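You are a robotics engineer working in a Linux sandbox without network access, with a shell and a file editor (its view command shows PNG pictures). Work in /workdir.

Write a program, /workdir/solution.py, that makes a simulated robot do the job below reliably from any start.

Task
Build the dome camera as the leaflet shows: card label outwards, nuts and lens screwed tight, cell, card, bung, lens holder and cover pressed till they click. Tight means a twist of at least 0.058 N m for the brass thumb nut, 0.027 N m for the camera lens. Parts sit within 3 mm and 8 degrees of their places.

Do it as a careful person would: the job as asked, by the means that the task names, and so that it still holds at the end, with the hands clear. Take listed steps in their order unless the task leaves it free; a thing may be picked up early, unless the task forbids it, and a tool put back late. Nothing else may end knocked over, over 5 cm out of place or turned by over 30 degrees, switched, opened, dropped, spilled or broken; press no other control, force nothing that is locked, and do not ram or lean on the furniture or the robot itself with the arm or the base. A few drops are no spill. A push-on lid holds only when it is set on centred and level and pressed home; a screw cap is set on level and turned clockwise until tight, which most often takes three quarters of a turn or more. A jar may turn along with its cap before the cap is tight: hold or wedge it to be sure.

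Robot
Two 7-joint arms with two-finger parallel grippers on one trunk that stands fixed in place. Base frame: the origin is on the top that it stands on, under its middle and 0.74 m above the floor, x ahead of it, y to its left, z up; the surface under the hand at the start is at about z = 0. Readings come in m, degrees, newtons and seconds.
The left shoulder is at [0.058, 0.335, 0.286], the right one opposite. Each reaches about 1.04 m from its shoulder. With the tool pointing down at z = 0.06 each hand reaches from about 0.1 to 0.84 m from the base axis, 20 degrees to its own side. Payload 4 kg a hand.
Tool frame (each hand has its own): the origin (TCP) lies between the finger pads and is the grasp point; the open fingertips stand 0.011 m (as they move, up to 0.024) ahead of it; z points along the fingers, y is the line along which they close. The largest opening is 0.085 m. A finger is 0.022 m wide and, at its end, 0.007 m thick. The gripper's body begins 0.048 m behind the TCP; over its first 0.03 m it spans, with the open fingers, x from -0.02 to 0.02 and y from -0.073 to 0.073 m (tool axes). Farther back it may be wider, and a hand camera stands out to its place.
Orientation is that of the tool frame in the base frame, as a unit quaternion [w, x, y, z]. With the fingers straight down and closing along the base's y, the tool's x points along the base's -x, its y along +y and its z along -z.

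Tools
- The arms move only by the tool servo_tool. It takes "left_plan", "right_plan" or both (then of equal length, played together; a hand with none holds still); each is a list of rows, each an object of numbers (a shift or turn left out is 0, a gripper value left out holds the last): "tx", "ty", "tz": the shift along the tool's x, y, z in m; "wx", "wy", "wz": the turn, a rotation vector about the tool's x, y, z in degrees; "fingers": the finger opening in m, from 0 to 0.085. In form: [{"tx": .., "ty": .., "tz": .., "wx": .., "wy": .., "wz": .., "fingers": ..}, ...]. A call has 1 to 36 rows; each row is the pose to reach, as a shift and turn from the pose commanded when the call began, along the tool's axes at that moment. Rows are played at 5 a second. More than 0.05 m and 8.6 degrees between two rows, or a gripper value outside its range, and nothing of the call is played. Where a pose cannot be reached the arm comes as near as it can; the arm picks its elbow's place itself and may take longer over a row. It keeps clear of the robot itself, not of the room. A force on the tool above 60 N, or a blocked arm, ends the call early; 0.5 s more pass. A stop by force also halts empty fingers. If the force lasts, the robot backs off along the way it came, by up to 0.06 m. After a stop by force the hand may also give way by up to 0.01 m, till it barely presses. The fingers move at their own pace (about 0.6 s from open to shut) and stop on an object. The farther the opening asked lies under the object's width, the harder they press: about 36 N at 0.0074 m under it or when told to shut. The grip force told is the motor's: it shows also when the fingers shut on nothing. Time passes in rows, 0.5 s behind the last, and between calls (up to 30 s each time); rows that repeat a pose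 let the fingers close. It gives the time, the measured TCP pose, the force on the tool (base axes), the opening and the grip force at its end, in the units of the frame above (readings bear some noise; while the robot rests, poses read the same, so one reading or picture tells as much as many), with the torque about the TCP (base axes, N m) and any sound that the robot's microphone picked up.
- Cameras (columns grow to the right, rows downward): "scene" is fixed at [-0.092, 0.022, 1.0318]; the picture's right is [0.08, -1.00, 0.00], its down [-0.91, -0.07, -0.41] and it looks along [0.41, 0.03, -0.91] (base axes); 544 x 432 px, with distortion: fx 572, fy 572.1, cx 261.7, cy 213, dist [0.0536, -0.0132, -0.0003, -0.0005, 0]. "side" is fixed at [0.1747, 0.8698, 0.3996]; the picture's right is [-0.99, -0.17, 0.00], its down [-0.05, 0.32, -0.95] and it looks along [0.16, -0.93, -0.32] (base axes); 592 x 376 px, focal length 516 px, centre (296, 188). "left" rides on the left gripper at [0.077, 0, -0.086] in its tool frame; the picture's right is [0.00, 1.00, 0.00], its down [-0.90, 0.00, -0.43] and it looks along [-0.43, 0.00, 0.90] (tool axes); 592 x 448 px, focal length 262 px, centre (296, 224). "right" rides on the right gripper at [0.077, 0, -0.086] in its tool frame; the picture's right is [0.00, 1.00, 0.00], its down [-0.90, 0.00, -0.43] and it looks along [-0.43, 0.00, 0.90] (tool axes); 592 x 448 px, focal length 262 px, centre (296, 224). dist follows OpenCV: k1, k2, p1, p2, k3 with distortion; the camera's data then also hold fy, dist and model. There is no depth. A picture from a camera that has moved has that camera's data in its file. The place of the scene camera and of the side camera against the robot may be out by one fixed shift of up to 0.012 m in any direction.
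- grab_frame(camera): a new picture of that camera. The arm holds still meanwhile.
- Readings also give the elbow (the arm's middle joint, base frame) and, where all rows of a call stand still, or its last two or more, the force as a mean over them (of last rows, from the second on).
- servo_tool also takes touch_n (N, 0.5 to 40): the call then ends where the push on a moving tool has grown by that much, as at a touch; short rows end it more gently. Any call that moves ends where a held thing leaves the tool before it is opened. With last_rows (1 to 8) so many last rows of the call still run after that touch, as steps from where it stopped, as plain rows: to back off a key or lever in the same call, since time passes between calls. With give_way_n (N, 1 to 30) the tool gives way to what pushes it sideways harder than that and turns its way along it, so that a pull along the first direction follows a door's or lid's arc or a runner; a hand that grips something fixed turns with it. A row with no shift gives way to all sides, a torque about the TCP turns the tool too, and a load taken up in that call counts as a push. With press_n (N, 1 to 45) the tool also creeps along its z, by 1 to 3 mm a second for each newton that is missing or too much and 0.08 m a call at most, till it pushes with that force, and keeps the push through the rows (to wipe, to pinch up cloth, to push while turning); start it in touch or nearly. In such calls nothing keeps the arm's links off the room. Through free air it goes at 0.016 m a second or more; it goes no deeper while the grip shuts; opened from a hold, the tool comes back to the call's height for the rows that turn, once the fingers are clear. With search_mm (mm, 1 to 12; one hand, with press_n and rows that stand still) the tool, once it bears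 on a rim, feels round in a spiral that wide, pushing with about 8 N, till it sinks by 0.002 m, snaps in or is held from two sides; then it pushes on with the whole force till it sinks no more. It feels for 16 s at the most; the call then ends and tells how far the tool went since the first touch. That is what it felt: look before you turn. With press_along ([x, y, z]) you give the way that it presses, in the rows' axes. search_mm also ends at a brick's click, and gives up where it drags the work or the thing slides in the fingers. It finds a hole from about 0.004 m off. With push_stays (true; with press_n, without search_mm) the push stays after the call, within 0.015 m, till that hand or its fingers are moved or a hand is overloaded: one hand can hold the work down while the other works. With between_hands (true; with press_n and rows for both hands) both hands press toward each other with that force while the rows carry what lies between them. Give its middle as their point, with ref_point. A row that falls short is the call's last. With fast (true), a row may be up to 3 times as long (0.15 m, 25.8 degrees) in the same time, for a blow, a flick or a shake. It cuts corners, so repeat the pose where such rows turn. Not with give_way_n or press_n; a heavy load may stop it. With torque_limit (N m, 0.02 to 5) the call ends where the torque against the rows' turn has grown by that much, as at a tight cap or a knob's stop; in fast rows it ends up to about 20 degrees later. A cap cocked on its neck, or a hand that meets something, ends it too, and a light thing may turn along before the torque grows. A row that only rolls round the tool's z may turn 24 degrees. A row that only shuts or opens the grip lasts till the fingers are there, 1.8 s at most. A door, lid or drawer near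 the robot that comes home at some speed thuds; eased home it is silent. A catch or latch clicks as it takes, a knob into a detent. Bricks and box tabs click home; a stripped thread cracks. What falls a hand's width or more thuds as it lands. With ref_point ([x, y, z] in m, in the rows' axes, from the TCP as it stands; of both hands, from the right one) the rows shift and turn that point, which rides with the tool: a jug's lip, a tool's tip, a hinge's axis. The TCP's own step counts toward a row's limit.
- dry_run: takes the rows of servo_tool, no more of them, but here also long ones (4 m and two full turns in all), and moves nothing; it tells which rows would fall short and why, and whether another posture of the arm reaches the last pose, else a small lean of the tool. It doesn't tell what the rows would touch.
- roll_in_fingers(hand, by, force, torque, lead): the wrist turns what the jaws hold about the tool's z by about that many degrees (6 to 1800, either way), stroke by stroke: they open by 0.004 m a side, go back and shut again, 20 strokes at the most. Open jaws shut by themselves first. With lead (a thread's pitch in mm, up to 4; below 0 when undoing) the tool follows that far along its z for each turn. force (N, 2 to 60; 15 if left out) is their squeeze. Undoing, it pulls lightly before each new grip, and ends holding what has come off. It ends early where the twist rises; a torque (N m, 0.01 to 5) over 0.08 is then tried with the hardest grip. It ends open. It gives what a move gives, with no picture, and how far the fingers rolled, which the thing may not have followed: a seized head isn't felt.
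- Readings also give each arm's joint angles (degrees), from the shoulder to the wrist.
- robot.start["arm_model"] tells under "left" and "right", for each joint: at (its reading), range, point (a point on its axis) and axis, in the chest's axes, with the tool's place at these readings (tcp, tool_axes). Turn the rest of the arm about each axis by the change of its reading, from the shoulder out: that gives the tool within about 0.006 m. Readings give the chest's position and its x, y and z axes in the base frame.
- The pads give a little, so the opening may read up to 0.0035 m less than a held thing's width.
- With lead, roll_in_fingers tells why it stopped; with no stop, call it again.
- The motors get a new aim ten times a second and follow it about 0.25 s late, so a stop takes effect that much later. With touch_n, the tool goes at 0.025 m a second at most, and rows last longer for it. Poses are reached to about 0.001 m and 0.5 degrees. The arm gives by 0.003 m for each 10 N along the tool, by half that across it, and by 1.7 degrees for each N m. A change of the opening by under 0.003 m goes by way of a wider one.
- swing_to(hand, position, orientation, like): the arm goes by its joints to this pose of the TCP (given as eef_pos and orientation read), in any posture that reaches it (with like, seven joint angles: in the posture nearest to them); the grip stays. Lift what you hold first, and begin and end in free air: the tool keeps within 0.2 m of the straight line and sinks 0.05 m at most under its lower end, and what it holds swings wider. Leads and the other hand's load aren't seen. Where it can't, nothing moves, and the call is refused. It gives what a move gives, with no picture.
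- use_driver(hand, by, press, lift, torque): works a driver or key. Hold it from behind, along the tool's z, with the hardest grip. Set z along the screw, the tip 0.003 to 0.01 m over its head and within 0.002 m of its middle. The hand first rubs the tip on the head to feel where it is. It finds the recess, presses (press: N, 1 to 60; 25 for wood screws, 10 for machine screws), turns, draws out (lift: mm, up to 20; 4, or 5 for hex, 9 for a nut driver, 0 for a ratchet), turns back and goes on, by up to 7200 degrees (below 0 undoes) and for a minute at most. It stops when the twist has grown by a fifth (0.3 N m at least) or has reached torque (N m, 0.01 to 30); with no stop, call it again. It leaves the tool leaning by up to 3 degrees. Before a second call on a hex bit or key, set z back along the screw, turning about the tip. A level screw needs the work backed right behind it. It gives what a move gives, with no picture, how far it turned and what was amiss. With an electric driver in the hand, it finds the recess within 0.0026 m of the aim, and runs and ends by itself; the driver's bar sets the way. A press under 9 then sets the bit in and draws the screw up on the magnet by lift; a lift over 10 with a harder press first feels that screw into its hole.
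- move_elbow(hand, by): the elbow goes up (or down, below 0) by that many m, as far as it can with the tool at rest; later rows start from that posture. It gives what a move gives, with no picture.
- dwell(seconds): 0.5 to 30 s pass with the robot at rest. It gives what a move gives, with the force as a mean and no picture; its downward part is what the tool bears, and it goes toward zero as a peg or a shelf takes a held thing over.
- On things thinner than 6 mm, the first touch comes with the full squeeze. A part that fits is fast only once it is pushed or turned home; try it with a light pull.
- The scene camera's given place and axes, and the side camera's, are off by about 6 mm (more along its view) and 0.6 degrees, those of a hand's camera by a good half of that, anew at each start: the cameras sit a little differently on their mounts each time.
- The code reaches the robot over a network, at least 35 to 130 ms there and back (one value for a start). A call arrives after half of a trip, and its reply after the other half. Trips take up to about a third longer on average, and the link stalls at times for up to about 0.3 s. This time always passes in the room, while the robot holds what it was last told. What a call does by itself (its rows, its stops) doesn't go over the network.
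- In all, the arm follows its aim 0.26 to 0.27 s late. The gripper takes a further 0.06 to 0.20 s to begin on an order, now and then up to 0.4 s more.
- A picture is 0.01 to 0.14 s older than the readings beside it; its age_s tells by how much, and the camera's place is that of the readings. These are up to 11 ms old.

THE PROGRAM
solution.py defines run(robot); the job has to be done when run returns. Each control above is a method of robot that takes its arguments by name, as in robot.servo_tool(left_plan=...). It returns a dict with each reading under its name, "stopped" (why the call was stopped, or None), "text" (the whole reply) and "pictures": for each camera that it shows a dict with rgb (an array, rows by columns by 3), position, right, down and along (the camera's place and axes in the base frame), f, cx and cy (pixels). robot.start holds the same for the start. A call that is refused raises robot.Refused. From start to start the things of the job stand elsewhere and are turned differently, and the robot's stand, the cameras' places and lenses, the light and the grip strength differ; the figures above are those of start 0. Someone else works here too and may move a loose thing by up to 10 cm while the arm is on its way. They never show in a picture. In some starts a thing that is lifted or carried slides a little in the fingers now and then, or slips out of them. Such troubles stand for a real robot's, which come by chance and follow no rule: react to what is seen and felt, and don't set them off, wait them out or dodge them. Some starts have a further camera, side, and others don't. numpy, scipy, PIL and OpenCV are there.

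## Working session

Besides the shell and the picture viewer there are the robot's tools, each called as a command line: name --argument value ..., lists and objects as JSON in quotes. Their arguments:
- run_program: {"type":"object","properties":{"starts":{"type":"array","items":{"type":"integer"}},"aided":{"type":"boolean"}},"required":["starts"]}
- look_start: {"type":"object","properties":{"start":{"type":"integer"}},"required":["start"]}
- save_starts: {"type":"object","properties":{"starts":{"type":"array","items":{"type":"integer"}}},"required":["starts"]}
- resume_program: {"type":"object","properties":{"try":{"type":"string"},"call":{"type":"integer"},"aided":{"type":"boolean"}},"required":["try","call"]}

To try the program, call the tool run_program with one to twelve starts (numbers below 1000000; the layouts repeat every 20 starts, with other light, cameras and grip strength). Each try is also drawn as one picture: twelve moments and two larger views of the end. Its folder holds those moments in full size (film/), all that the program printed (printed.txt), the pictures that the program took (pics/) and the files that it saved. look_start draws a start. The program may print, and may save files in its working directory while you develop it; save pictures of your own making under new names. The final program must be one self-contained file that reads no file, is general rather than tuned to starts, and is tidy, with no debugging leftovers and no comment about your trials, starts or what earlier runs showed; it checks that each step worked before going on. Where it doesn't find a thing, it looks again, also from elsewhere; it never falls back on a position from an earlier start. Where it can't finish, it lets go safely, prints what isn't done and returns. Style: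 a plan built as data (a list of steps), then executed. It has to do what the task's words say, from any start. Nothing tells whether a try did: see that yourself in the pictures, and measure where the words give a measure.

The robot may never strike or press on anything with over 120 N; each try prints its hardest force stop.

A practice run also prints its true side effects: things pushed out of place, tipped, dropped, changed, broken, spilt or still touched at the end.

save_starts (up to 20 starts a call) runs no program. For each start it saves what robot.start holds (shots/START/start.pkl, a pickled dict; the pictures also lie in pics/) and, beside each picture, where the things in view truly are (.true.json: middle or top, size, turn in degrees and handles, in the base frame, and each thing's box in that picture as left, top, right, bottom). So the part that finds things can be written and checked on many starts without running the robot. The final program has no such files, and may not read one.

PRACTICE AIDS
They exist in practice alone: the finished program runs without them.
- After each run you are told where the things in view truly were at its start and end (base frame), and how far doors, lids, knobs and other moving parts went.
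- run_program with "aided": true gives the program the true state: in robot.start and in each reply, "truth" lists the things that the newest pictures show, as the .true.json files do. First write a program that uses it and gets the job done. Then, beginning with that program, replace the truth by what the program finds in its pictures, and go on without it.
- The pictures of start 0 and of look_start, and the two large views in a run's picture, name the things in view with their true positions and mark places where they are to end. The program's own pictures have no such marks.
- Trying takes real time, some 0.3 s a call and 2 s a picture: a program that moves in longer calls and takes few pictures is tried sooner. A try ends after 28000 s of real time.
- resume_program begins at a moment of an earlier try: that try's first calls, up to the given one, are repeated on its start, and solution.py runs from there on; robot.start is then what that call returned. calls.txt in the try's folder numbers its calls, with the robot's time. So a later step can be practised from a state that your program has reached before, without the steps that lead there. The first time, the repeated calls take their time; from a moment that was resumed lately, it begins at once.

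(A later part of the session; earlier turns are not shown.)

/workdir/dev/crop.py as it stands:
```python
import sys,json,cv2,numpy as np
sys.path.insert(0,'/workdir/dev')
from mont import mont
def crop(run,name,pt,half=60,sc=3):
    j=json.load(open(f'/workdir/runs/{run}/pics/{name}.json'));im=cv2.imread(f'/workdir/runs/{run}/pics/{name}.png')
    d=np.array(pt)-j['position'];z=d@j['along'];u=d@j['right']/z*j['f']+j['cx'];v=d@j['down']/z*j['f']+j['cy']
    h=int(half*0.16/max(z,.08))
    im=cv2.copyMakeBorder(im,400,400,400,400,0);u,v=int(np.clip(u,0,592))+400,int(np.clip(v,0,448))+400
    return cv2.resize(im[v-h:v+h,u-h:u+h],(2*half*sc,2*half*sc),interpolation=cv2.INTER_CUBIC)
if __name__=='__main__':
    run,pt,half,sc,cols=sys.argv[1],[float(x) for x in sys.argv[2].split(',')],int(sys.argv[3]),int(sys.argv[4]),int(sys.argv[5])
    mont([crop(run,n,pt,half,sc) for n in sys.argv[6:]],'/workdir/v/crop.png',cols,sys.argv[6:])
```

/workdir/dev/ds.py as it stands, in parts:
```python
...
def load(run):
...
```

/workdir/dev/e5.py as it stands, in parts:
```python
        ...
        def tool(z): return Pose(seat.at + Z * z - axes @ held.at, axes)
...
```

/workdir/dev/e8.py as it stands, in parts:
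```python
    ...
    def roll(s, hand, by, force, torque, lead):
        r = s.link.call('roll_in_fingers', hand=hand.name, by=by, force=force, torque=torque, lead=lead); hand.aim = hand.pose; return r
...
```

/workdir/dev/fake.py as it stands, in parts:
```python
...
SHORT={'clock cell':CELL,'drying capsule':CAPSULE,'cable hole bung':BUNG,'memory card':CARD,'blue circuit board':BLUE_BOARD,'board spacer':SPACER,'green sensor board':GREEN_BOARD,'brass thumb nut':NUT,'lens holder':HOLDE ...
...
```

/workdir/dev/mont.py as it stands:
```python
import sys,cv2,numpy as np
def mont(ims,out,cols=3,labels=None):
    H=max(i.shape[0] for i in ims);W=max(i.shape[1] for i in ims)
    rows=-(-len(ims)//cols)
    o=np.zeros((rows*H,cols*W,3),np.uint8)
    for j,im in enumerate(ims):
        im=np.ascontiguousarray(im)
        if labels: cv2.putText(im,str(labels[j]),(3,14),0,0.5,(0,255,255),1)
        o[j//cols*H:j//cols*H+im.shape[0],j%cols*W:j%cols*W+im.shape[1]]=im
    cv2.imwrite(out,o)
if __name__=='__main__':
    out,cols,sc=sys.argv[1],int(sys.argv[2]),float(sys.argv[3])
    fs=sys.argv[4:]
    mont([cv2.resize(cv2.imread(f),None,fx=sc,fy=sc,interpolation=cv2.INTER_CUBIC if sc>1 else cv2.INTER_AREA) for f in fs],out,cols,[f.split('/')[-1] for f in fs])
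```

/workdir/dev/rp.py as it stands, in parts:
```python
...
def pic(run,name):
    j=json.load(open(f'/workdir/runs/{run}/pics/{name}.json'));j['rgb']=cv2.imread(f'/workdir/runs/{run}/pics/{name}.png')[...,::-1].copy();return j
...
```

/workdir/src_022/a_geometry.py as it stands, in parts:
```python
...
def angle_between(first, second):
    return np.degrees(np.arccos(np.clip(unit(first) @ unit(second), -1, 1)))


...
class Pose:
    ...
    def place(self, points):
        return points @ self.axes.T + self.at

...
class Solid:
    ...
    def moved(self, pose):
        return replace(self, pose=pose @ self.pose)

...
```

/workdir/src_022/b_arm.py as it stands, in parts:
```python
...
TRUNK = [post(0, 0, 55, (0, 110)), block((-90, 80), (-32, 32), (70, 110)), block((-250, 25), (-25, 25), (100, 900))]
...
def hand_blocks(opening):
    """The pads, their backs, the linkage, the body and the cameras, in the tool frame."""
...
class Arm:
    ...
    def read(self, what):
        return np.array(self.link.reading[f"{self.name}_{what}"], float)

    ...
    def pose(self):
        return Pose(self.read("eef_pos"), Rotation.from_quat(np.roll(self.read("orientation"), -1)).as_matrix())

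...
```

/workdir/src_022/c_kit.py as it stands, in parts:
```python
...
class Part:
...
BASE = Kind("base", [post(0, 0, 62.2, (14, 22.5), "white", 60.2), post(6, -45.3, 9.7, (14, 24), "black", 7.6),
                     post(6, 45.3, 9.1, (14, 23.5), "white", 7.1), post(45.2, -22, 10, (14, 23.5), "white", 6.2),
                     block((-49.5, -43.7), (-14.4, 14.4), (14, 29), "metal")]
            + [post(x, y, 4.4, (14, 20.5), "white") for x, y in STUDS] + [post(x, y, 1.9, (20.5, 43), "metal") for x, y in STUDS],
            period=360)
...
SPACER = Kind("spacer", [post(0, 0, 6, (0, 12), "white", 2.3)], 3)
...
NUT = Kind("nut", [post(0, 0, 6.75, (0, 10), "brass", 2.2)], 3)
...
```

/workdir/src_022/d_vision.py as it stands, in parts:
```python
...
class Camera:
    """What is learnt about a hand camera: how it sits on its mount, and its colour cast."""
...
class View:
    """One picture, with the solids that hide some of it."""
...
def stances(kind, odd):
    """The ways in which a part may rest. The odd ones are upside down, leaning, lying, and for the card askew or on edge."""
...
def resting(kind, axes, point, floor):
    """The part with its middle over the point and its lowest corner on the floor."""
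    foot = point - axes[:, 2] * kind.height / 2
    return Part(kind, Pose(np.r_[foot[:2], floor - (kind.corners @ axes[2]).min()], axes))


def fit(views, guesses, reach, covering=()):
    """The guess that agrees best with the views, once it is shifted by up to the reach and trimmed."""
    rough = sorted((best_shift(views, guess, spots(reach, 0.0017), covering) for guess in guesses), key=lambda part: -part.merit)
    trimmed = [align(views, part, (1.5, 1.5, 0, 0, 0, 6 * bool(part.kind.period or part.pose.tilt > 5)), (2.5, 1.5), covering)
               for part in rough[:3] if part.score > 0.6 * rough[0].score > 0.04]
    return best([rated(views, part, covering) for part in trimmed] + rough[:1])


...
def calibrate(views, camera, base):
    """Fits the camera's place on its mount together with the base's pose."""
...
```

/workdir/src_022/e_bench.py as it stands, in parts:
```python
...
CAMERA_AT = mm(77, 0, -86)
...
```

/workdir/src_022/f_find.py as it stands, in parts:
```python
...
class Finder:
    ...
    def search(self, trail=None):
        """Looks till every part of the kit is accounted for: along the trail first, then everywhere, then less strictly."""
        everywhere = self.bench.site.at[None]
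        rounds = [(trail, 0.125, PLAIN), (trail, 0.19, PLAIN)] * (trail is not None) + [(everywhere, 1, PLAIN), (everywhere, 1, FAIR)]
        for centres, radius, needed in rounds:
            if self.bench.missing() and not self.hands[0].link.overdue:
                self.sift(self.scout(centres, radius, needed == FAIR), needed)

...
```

```bash
cd /workdir; cat dev/run1.py dev/inj.py dev/fakedev.py; ls -t dev | head -12; cat dev/ins.py
```

```text
# ---- development wrapper: logs, checkpoints
import traceback as _tb, glob as _gl, os as _os
SHORT={'clock cell':'cell','drying capsule':'capsule','cable hole bung':'bung','memory card':'card','blue circuit board':'blue board','board spacer':'spacer','green sensor board':'green board','brass thumb nut':'nut','lens holder':'lens holder','night lamp ring':'lamp ring','camera lens':'lens','lens collar':'collar','dome cover':'cover','dome camera base':'base'}
_run = run
def run(robot):
    R = Recorder(robot); note = R.note; KINDS = {k.name: k for k in KIT}
    def true_of(name, at):
        c = [t for t in getattr(R, 'truth', []) if SHORT.get(t['name']) == name]
        if not c: return ''
        t = min(c, key=lambda t: np.linalg.norm(np.array(t['centre']) - at))
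        return 'ERR %s true tilt %d yaw %d' % (((at - np.array(t['centre'])) * 1e3).round(1), t['tilt'], t['yaw'])
    def d(p):
        return 'None' if p is None else '%s %s tilt %.0f yaw %.1f s %.2f %s' % (p.kind.name, (p.middle * 1e3).round(1), p.pose.tilt, wrap(p.pose.yaw), p.score, true_of(p.kind.name, p.middle))
    def hook(cls, name, after=None, before=None):
        f = getattr(cls, name)
        def g(*a, **k):
            t0 = _tm.process_time()
            if before: before(*a, **k)
            try: r = f(*a, **k)
            except Trouble as e:
                note('TROUBLE in', name, ':', e); raise
            if after: note(name, after(r, *a, **k), 'cpu %.1f' % (_tm.process_time() - t0))
            return r
        setattr(cls, name, g)
    def tag(t):
        def f(*a, **k): R.tag = t
        return f
    hook(Finder, 'calibrate', lambda r, s, b: '%s base %s %s offs %s' % (r, (s.bench.base.at * 1e3).round(1), true_of('base', s.bench.base.at), [(h.camera.offset.at * 1e3).round(1) for h in s.hands]), tag('cal'))
    hook(Finder, 'identify', lambda r, s, v, g: '%d views: %s' % (len(v), d(r)))
    hook(Finder, 'close_views', None, tag('close'))
    hook(Finder, 'scout', lambda r, *a: len(r), tag('scout'))
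    hook(Finder, 'search', lambda r, s, *a: 'missing %s\n#   ' % [k.name for k in s.bench.missing()] + '\n#   '.join(d(p) for p in s.bench.loose if not a))
    hook(Finder, 'follow_base', lambda r, s, *a: '%s yaw %.2f score %.2f %s' % ((s.bench.base.at * 1e3).round(1), s.bench.base.yaw, rate([r], s.bench.assembly())[0], true_of('base', s.bench.base.at)), tag('base'))
    hook(Finder, 'shift_of', lambda r, s, p, v: '%s score %.2f %s' % ((r * 1e3).round(1), rate([v], Part(p.kind, p.pose.shifted(r)))[0], true_of(p.kind.name, p.middle + r)))
    hook(Finder, 'confirm', lambda r, s, h, p: 'ok ' + true_of(p.kind.name, s.bench.base.place(p.middle)))
    mv = lambda m, *a, **k: 'None' if m is None else '%s grasp %s yaw %.0f tilt %.0f goal %s yaw %.0f tilt %.0f%s' % (m.hand.name, (m.grasp.at * 1e3).round(1), wrap(m.grasp.yaw), 180 - m.grasp.tilt, (m.goal.at * 1e3).round(1), wrap(m.goal.yaw), m.goal.tilt, ' STAGING' * m.staging + ' RELAY' * bool(m.relay))
    hook(Planner, 'choose', mv)
    hook(Builder, 'take', lambda r, s, m: 'width %.1f foot %.1f' % (m.hand.width * 1e3, m.hand.foot * 1e3), tag('pick'))
    ft = lambda r, s, h, *a, **k: 'foot %.1f latched %s' % (h.foot * 1e3 if h.load else -1, s.link.latched)
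    for n in ('lower', 'press'): hook(Builder, n, ft)
    hook(Builder, 'seated', lambda r, *a: 'no' if r is None else 'YES')
    for n in ('lift', 'bring', 'hand_over', 'insert', 'set_down', 'screw', 'untwist', 'fasten', 'push', 'let_go'): hook(Builder, n)
    hook(Builder, 'recover', lambda *a: 'done', lambda *a: note('RECOVER'))
    hook(Arm, 'travel'); hook(Finder, 'locate')
    _play = Arm.play
    def play(s, path, fingers=None):
        j0 = j = s.joints
        for p in path:
            if j is not None: j = s.solve(p, j)
        _play(s, path, fingers)
        if j is not None and np.abs(j - s.joints).max() > 8: note('DEVIATES', len(path), 'from', j0.round(), 'expected', j.round(), 'got', s.joints.round())
    Arm.play = play
    def catch(cls, name):
        f = getattr(cls, name)
        def g(*a, **k):
            try: return f(*a, **k)
            except Trouble: raise
            except Exception:
                note('CRASH', _tb.format_exc()); print(_tb.format_exc()[-700:]); raise
        setattr(cls, name, g)
    catch(Builder, 'do'); catch(Finder, 'survey')
    pk = lambda p: (p.kind.name, p.pose.at, p.pose.axes, p.score, p.checked)
    up = lambda t: Part(KINDS[t[0]], Pose(t[1], t[2]), t[3], t[4])
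    def save(s, step):
        i = next(j for j, q in enumerate(PLAN0) if q is step); b = s.bench
        note('=== STEP', i, step.kind.name, 'call', R.n, 't', R.last['time'])
        _pk.dump(dict(i=i, n=R.n, time=R.last['time'], start={k: v for k, v in R.start0.items() if k != 'pictures'}, at=[R.last[h + '_eef_pos'] for h in ('left', 'right')], mat=b.mat.at, site=b.site.at, base=(b.base.at, b.base.axes), loose=[pk(p) for p in b.loose], fitted=[pk(p) for p in b.fitted],
                      hands=[(h.camera.offset.at, h.camera.offset.axes, h.camera.cast, h.splay, h.aim.at, h.aim.axes) for h in s.hands]), open('ck%02d.pkl' % i, 'wb'))
    hook(Builder, 'do', None, save)
    PLAN0 = list(PLAN); R.start0 = robot.start
    if robot.start['time'] > 5:
        cks = [_pk.load(open(f, 'rb')) for f in sorted(_gl.glob('/workdir/runs/*/ck*.pkl'))]
        ck = min(cks, key=lambda c: np.abs(np.array(c['at']) - [robot.start[h + '_eef_pos'] for h in ('left', 'right')]).sum() + 1e-5 * abs(c['time'] - robot.start['time']))
        note('resumed at step', ck['i'], ck['time'], robot.start['time']); R.start0 = ck['start']; R.n = ck['n']
        R.start = dict(ck['start'], **{k: v for k, v in robot.start.items() if k != 'arm_model'})
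        del PLAN[:ck['i']]
        def survey(s):
            b = s.bench; b.set_base(Pose(ck['site'])); b.set_mat(ck['mat']); b.base = Pose(*ck['base']); b.loose = [up(p) for p in ck['loose']]; b.fitted = [up(p) for p in ck['fitted']]
            for h, t in zip(s.hands, ck['hands']): h.camera.offset = Pose(t[0], t[1]); h.camera.cast = t[2]; h.splay = t[3]; h.aim = Pose(t[4], t[5])
        Finder.survey = survey
        _init = Builder.__init__
        def init(s, r): _init(s, r); s.done = PLAN0[:ck['i']]
        Builder.__init__ = init
    if 'inject' in globals(): inject(R, note)
    if 'STOP_AT' in globals(): del PLAN[len(PLAN) - (len(PLAN0) - STOP_AT):]
    if 'experiment' in globals(): experiment(R, PLAN)
    try: _run(R)
    except Exception: note(_tb.format_exc()); print(_tb.format_exc()[-600:])
    note('END', R.last['time'], 'cpu', _tm.process_time())

def inject(R, note):
    rng = np.random.default_rng(int(abs(R.start['left_eef_pos'][0] * 1e4) + abs(R.start['right_eef_pos'][1] * 1e7)))
    sets = [(CARD, GREEN_BOARD), (CARD, BLUE_BOARD), (BLUE_BOARD, RING), (CARD, RING), (GREEN_BOARD, COVER), (CARD, COVER), (BLUE_BOARD, GREEN_BOARD), (CARD, GREEN_BOARD, RING)]
    todo = list(sets[rng.integers(len(sets))]); note('INJECT', [k.name for k in todo])
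    armed = {}
    _bring, _play, _do = Builder.bring, Arm.play, Builder.do
    def bring(s, hand, goal, rise):
        if hand.load.kind in todo:
            todo.remove(hand.load.kind); armed[hand] = int(rng.integers(1, 5))
        try: _bring(s, hand, goal, rise)
        finally: armed.clear()
    def play(s, path, fingers=None):
        if s in armed and path:
            if armed[s] > len(path):
                armed[s] -= len(path); return _play(s, path, fingers)
            _play(s, path[:armed.pop(s)], fingers); note('DROPPING', s.load.kind.name, (s.pose.at * 1e3).round())
            s.grip(min(WIDE, s.width + 0.012)); s.grip(0)
            raise Trouble('injected drop')
        return _play(s, path, fingers)
    def do(s, step):
        try: _do(s, step)
        except Trouble as e:
            if step.kind is not CARD: raise
            print('CARD FAILED', e); s.done.append(step); s.link.latched = True
            s.bench.loose = [p for p in s.bench.loose if p.kind is not CARD]; s.bench.fitted.append(Part(CARD, step.seat))
    Builder.bring, Arm.play, Builder.do = bring, play, do
# runs the built solution.py (with dev wrapper) on the stand-in robot: fakedev.py LAYOUT [STOP_AT] [mishaps]
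import sys,os,importlib.util
sys.path.insert(0,'/workdir/dev')
from fake import *
f=Fake(int(sys.argv[1]),[tuple(a.split(':')) for a in sys.argv[3:]])
os.makedirs('/tmp/fd',exist_ok=True);os.chdir('/tmp/fd')
spec=importlib.util.spec_from_file_location('sol','/workdir/solution.py');m=importlib.util.module_from_spec(spec);sys.modules['sol']=m;spec.loader.exec_module(m)
if len(sys.argv)>2: m.STOP_AT=int(sys.argv[2])
m.run(f);print(f.t)
t22.py
rp.py
crop.py
t21.py
t20.py
run1.py
inj.py
fake.py
t15.py
t14.py
t13.py
x1.py
# ins.py GLOB : one line per insertion
import sys,glob,re,collections
rows=collections.defaultdict(list)
for f in sorted(glob.glob('/workdir/runs/'+sys.argv[1]+'/log.txt')):
    run=f.split('/')[-2].split('start')[1];kind=None;cur=None;last=''
    for l in open(f):
        if l.startswith('# === STEP'): kind=l.split()[4];cur=None
        elif l.startswith('# lower') and kind:
            cur=[run+':',re.search(r'foot (\S+)',l)[1]+('*' if 'snap' in l else '')];rows[kind].append(cur)
        elif l.startswith('# press') and cur is not None:
            m=re.search(r"'press_n': (\d+)",last);s='search_mm' in last
            if m[1]=='1': continue
            tag=('S' if s else 'p')+m[1]
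            if s: tag+='(%s)'%('ok' if 'it sank' in last else re.sub(r'.*hand\): ','',last)[:25])
            cur.append(tag+'>'+re.search(r'foot (\S+)',l)[1]+('*' if "'snap" in last else '')+('!' if "pop" in last else ''))
        elif l.startswith('# TROUBLE') and cur is not None and 'fit' not in l[:18]: cur.append('T:'+l.split(':')[1].strip()[:18]);cur=None
        elif l.startswith('# pick'): cur=None
        if not l.startswith('#'): last=l
for k,v in rows.items():
    if len(sys.argv)<3 or k in sys.argv[2:]: print(k,' | '.join(' '.join(c) for c in v))
```

```bash
cd /workdir; cat > dev/t23.py <<'E'
from rp import *
import re
out=[]
for d in sys.argv[2:]:
    run=d.split('/')[-1];f=open(f'runs/{run}/meta.pkl','rb');pickle.load(f);M=[]
    try:
        while 1: M.append(pickle.load(f))
    except EOFError: pass
    fs=sorted((os.path.basename(p)[:-4] for p in glob.glob(f'runs/{run}/pics/*.png') if not os.path.basename(p).startswith('000')),key=lambda n:int(n.split('_')[0]))
    if len(fs)!=len(M): print(run,len(fs),len(M));continue
    base=[float(x)/1e3 for x in re.search(r'calibrate True base \[(.*?)\]',open(f'runs/{run}/log.txt').read())[1].split()]
    cams={h:Camera() for h in('left','right')}
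    def V(i):
        m=M[i];h=m['camera'];r=m['reading'];tool=Pose(np.array(r[h+'_eef_pos']),Rotation.from_quat(np.roll(r[h+'_orientation'],-1)).as_matrix())
        return View(dict(pic(run,fs[i]),position=tool.place(CAMERA_AT)),cams[h],[s.moved(tool) for s in hand_blocks(r[h+'_opening'])[:9]]+TRUNK)
    V(0);V(1)
    for h in cams: calibrate([V(i) for i,m in enumerate(M) if m['tag']=='cal' and m['camera']==h],cams[h],Part(BASE,Pose(np.array(base))))
    def target(i):
        m=M[i];best_=None
        for t in m['truth'] or []:
            k=SHORT.get(t['name'])
            if k in(SPACER,NUT) and angle_between(np.array(t['centre'])-m['position'],np.array(m['along']))<3 and t['centre'][2]<.02: best_=k,t
        return best_
    i=0
    while i<len(M)-1:
        a,b=(target(i),target(i+1)) if M[i]['tag']==M[i+1]['tag']=='close' else (None,None)
        if a and b and np.allclose(a[1]['centre'],b[1]['centre'],atol=.002):
            k,t=a;vs=[V(i),V(i+1)];pt=np.array(t['centre']);fl=round(t['foot_top_z'][0],3);fl=.008 if fl>.005 else 0
            up=fit(vs,[resting(k,np.eye(3),pt,fl)],.005);ly=fit(vs,[resting(k,a,pt,fl) for a in stances(k,True)[9:]],.005)
            print(run,k.name,'tilt',t['tilt'],'up %.2f ly %.2f ratio %.2f'%(up.score,ly.score,ly.score/max(up.score,.01)),flush=True)
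            out.append((run,k.name,t['tilt'],fs[i],fs[i+1],up.pose.at,ly.pose.at,ly.pose.axes,[(v.mount.at,v.mount.axes,v.camera.offset.at,v.camera.offset.axes,v.camera.cast) for v in vs]));i+=1
        i+=1
pickle.dump(out,open(sys.argv[1],'wb'))
E
cd dev; (python t23.py /tmp/a.pkl ../runs/019_* > /tmp/a.txt 2>&1 &); python t23.py /tmp/b.pkl ../runs/021_* > /tmp/b.txt 2>&1; sleep 10; cat /tmp/a.txt /tmp/b.txt | awk '{k=$2" "($4>45&&$4<135?"LYING":"up"); a[k]=a[k]" "$NF"("$6")"} END{for(k in a)print k":"a[k]"\n"}'
```

```text
spacer LYING: 1.46(0.37) 1.92(0.25) 1.71(0.32) 1.37(0.40) 1.62(0.31) 1.72(0.25) 1.47(0.28) 1.67(0.26) 1.32(0.27) 1.43(0.36) 1.66(0.25) 1.33(0.24) 1.85(0.22) 1.77(0.25) 1.81(0.23) 1.52(0.23) 1.90(0.24) 1.78(0.23) 2.00(0.19) 2.22(0.28) 1.34(0.36)

spacer up: 0.50(0.72) 0.52(0.68) 0.52(0.57) 0.46(0.74) 0.48(0.68) 0.39(0.64) 0.52(0.55) 0.35(0.52) 0.54(0.64) 0.52(0.58) 0.59(0.65) 0.41(0.71) 0.46(0.72) 0.40(0.71) 0.48(0.64) 0.48(0.70) 0.55(0.67) 0.47(0.73) 0.49(0.64) 0.53(0.67) 0.48(0.64) 0.56(0.63) 0.51(0.66) 0.49(0.68) 0.51(0.70) 0.50(0.79) 0.46(0.70) 0.43(0.75) 0.47(0.72) 0.49(0.67) 0.38(0.62) 0.53(0.70) 0.51(0.66) 0.51(0.68) 0.47(0.72) 0.45(0.67) 0.41(0.75) 0.55(0.75) 0.44(0.66) 0.48(0.73) 0.52(0.71) 0.56(0.55) 0.48(0.65) 0.53(0.62) 0.46(0.72) 0.48(0.67) 0.49(0.69) 0.53(0.65) 0.51(0.73) 0.46(0.76) 0.33(0.57) 0.46(0.60) 0.55(0.52) 0.50(0.60) 0.47(0.61) 0.35(0.60) 0.53(0.60) 0.53(0.52) 0.43(0.70) 0.49(0.63) 0.46(0.53) 0.49(0.77) 0.52(0.77) 0.45(0.67) 0.58(0.53) 0.47(0.68) 0.51(0.56) 0.44(0.64) 0.54(0.53) 0.58(0.61) 0.52(0.71) 0.48(0.57) 0.49(0.56) 0.49(0.68) 0.44(0.63) 0.52(0.67) 0.45(0.61) 0.39(0.61) 0.49(0.74) 0.47(0.75)

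nut up: 0.43(0.53) 0.44(0.70) 0.50(0.61) 0.49(0.65) 0.50(0.68) 0.44(0.43) 0.34(0.63) 0.48(0.67) 0.44(0.44) 0.51(0.69) 0.48(0.64) 0.56(0.72) 0.57(0.58) 0.51(0.54) 0.41(0.72) 0.51(0.55) 0.46(0.71) 0.29(0.57) 0.54(0.57) 0.49(0.71) 0.41(0.57) 0.50(0.74) 0.52(0.61) 0.44(0.64) 0.52(0.70) 0.51(0.67) 0.58(0.64) 0.54(0.53) 0.31(0.53) 0.53(0.52) 0.35(0.64) 0.58(0.64) 0.50(0.65) 0.50(0.63) 0.55(0.66) 0.48(0.72) 0.51(0.72) 0.51(0.57) 0.67(0.46) 0.55(0.57) 0.48(0.70) 0.63(0.50) 0.64(0.45) 0.54(0.57) 0.53(0.60) 0.49(0.65) 0.56(0.61) 0.34(0.64) 0.51(0.68) 0.49(0.71) 0.26(0.57) 0.44(0.54) 0.45(0.56) 0.50(0.64) 0.52(0.54) 0.48(0.72) 0.54(0.53) 0.60(0.49) 0.52(0.61) 0.63(0.58) 0.47(0.66) 0.47(0.70) 0.45(0.72) 0.50(0.64) 0.47(0.53) 0.54(0.60) 0.51(0.65) 0.38(0.76) 0.48(0.59) 0.58(0.50) 0.28(0.60) 0.32(0.64) 0.57(0.59) 0.50(0.56) 0.51(0.65) 0.48(0.68) 0.53(0.52) 0.54(0.64) 0.58(0.52) 0.33(0.60) 0.56(0.48) 0.47(0.67) 0.31(0.59) 0.50(0.71) 0.46(0.57) 0.54(0.49) 0.34(0.63) 0.57(0.69)

nut LYING: 2.20(0.20) 2.11(0.21) 1.60(0.32) 1.71(0.33) 1.62(0.27) 1.82(0.22) 1.81(0.26) 1.86(0.21) 1.94(0.25) 1.72(0.24) 1.96(0.28) 1.86(0.23) 2.00(0.23) 1.37(0.30) 2.08(0.24) 1.85(0.20) 1.99(0.19)
```

```bash
cd /workdir/dev; sed -i 's/if k in(SPACER,NUT) and/if k in(CELL,CAPSULE,BUNG,HOLDER,LENS,COLLAR) and/; s/t\[.centre.\]\[2\]<.02:/t["centre"][2]<.024:/; s/up=fit(vs,\[resting(k,np.eye(3),pt,fl)\],.005);ly=fit(vs,\[resting(k,a,pt,fl) for a in stances(k,True)\[9:\]\],.005)/up=fit(vs,[resting(k,a,pt,fl) for a in stances(k,False)],.005);ly=fit(vs,[resting(k,a,pt,fl) for a in stances(k,True)[-24:]],.005)/' t23.py; (python t23.py /tmp/a2.pkl ../runs/019_* > /tmp/a2.txt 2>&1 &); python t23.py /tmp/b2.pkl ../runs/021_* > /tmp/b2.txt 2>&1; sleep 15; cat /tmp/a2.txt /tmp/b2.txt | sed 's/lens holder/holder/' | awk '{k=$2"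 "($4>45&&$4<135?"LYING":$4>135?"inv":$4>9?"lean":"up"); a[k]=a[k]" "$NF"("$6")"} END{for(k in a)print k":"a[k]"\n"}'
```

```text
lens up: 0.30(0.49) 0.34(0.62) 0.36(0.71) 0.36(0.68) 0.30(0.55) 0.36(0.74) 0.35(0.71) 0.21(0.66) 0.41(0.69) 0.28(0.69) 0.35(0.74) 0.36(0.71) 0.24(0.68) 0.35(0.69) 0.33(0.75) 0.40(0.61) 0.29(0.66) 0.36(0.74) 0.31(0.75) 0.31(0.73) 0.37(0.73) 0.28(0.66)

lens LYING: 4.46(0.09) 4.45(0.09)

holder up: 0.57(0.49) 0.73(0.48) 0.49(0.49) 0.36(0.42) 0.45(0.54) 0.55(0.48) 0.48(0.51) 0.48(0.48) 0.56(0.46) 0.50(0.55) 0.52(0.54) 0.41(0.51) 0.40(0.48) 0.53(0.53) 0.57(0.53) 0.54(0.47) 0.43(0.40) 0.55(0.53) 0.38(0.40) 0.41(0.39) 0.43(0.40) 0.42(0.41) 0.62(0.58) 0.49(0.46) 0.56(0.49) 0.41(0.53) 0.48(0.55) 0.53(0.59) 0.48(0.41) 0.46(0.53) 0.53(0.49) 0.44(0.42) 0.41(0.44) 0.45(0.43) 0.53(0.57) 0.45(0.51) 0.45(0.55) 0.53(0.43) 0.54(0.45) 0.64(0.55) 0.42(0.45) 0.52(0.49) 0.57(0.50) 0.46(0.59) 0.45(0.50)

cell LYING: 16.76(0.03) 11.65(0.04)

capsule LYING: 2.40(0.19) 2.28(0.19) 2.40(0.20) 1.98(0.25)

collar lean: 1.08(0.16) 0.60(0.21) 0.42(0.26) 0.39(0.33)

cell up: 0.15(0.58) 0.17(0.66) 0.32(0.64) 0.22(0.64) 0.13(0.70) 0.14(0.73) 0.23(0.71) 0.21(0.67) 0.21(0.67) 0.32(0.69) 0.17(0.70) 0.14(0.68) 0.16(0.77) 0.17(0.60) 0.21(0.61) 0.20(0.61) 0.22(0.61) 0.24(0.71) 0.19(0.65) 0.16(0.70) 0.18(0.74) 0.20(0.65) 0.22(0.56) 0.16(0.73) 0.27(0.65) 0.25(0.66) 0.18(0.77) 0.24(0.75)

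lens inv: 2.25(0.07) 1.58(0.14) 2.05(0.07) 1.84(0.10) 1.78(0.10) 2.04(0.06) 1.96(0.11)

collar up: 0.24(0.65) 0.23(0.68) 0.16(0.62) 0.19(0.63) 0.25(0.64) 0.13(0.50) 0.31(0.67) 0.30(0.64) 0.19(0.58) 0.24(0.67) 0.21(0.71) 0.30(0.61) 0.14(0.65) 0.27(0.63) 0.23(0.56) 0.23(0.71) 0.25(0.71) 0.15(0.64) 0.29(0.60) 0.15(0.61) 0.20(0.65) 0.24(0.69) 0.22(0.72)

bung up: 0.31(0.54) 0.30(0.58) 0.25(0.67) 0.28(0.53) 0.33(0.60) 0.24(0.52) 0.19(0.57) 0.25(0.60) 0.32(0.56) 0.28(0.66) 0.36(0.57) 0.36(0.51) 0.20(0.64) 0.32(0.64) 0.30(0.61) 0.26(0.73) 0.27(0.51) 0.36(0.63) 0.27(0.73) 0.42(0.48) 0.20(0.62) 0.31(0.57) 0.25(0.72) 0.35(0.62) 0.29(0.55) 0.29(0.56) 0.26(0.55) 0.23(0.46) 0.31(0.60) 0.22(0.60) 0.26(0.63) 0.33(0.55)

capsule up: 0.22(0.58) 0.18(0.65) 0.21(0.52) 0.15(0.68) 0.41(0.58) 0.18(0.62) 0.22(0.66) 0.30(0.57) 0.24(0.54) 0.28(0.56) 0.33(0.70) 0.32(0.58) 0.12(0.67) 0.20(0.59) 0.31(0.51) 0.10(0.69) 0.26(0.80) 0.15(0.65) 0.15(0.56) 0.14(0.60) 0.23(0.47) 0.19(0.56) 0.38(0.52) 0.17(0.66) 0.13(0.61) 0.16(0.63) 0.41(0.64) 0.17(0.75) 0.24(0.70)
```

```bash
cd /workdir; grep -h "^# identify" runs/019_*/log.txt runs/021_*/log.txt | python -c "
import sys,re,collections,numpy as np
d=collections.defaultdict(list)
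for l in sys.stdin:
    m=re.search(r'(\d) views: (.*?) \[.*tilt (\d+) yaw \S+ s (\S+) ERR \[(.*?)\] true tilt (\d+)',l)
    if m and m[1]=='2':
        e=np.linalg.norm([float(x) for x in m[5].split()][:2]); d[m[2],'true' if e<4 else 'FALSE','up' if int(m[3])<6 else 'odd'].append(float(m[4]))
for k in sorted(d): print(k,len(d[k]),np.percentile(d[k],[0,10,50,90,100]).round(2))
"; grep -c "" runs/022_start3*/calls.txt | head -0
```

```text
('blue board', 'true', 'odd') 17 [0.18 0.33 0.45 0.69 0.72]
('blue board', 'true', 'up') 40 [0.   0.62 0.66 0.69 0.73]
('bung', 'FALSE', 'odd') 1 [0.07 0.07 0.07 0.07 0.07]
('bung', 'true', 'up') 32 [0.46 0.51 0.58 0.67 0.74]
('capsule', 'true', 'odd') 4 [0.45 0.45 0.47 0.5  0.5 ]
('capsule', 'true', 'up') 29 [0.47 0.52 0.62 0.7  0.8 ]
('card', 'FALSE', 'odd') 41 [0.07 0.14 0.22 0.31 0.33]
('card', 'FALSE', 'up') 16 [0.   0.03 0.16 0.26 0.3 ]
('card', 'true', 'odd') 28 [0.41 0.52 0.55 0.59 0.6 ]
('card', 'true', 'up') 34 [0.25 0.36 0.59 0.72 0.73]
('cell', 'FALSE', 'odd') 4 [0.01 0.01 0.08 0.15 0.16]
('cell', 'true', 'odd') 2 [0.5 0.5 0.5 0.5 0.5]
('cell', 'true', 'up') 28 [0.57 0.6  0.67 0.74 0.77]
('collar', 'FALSE', 'odd') 2 [0.03 0.03 0.04 0.06 0.06]
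('collar', 'FALSE', 'up') 8 [0.02 0.02 0.06 0.22 0.23]
('collar', 'true', 'odd') 4 [0.54 0.55 0.58 0.62 0.63]
('collar', 'true', 'up') 23 [0.5  0.58 0.65 0.71 0.72]
('green board', 'FALSE', 'odd') 1 [0.04 0.04 0.04 0.04 0.04]
('green board', 'true', 'odd') 8 [0.48 0.49 0.53 0.56 0.56]
('green board', 'true', 'up') 31 [0.49 0.51 0.58 0.6  0.62]
('lamp ring', 'true', 'odd') 4 [0.47 0.48 0.6  0.69 0.69]
('lamp ring', 'true', 'up') 26 [0.16 0.44 0.61 0.74 0.81]
('lens', 'FALSE', 'odd') 96 [0.   0.06 0.12 0.2  0.54]
('lens', 'FALSE', 'up') 11 [0.   0.02 0.07 0.15 0.16]
('lens', 'true', 'odd') 11 [0.08 0.29 0.33 0.43 0.45]
('lens', 'true', 'up') 38 [0.16 0.31 0.61 0.73 0.75]
('lens holder', 'FALSE', 'odd') 1 [0.04 0.04 0.04 0.04 0.04]
('lens holder', 'FALSE', 'up') 1 [0.2 0.2 0.2 0.2 0.2]
('lens holder', 'true', 'up') 46 [0.39 0.41 0.5  0.57 0.61]
('nut', 'true', 'odd') 12 [0.37 0.39 0.44 0.52 0.6 ]
('nut', 'true', 'up') 94 [0.24 0.49 0.61 0.71 0.76]
('spacer', 'FALSE', 'odd') 5 [0.02 0.07 0.2  0.23 0.23]
('spacer', 'FALSE', 'up') 2 [0.03 0.03 0.05 0.07 0.07]
('spacer', 'true', 'odd') 17 [0.3  0.39 0.45 0.54 0.63]
('spacer', 'true', 'up') 80 [0.52 0.56 0.67 0.75 0.79]
```

```bash
cd /workdir; python dev/crop.py 022_start306 0.285,-0.125,0.03 95 2 4 666_right 681_right 699_right 712_right 723_right 734_right 757_right 779_right 823_left 900_right 956_right 1015_right; grep -h "^# follow_base" runs/019_*/log.txt runs/021_*/log.txt | awk '{for(i=1;i<=NF;i++) if($i=="score") print $(i+1)}' | python -c "
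import sys,numpy as np
a=np.array([float(x) for x in sys.stdin]);print(len(a),np.percentile(a,[0,2,5,10,25,50,90]))"
```

```text
639 [0.    0.    0.11  0.218 0.35  0.43  0.57 ]
```

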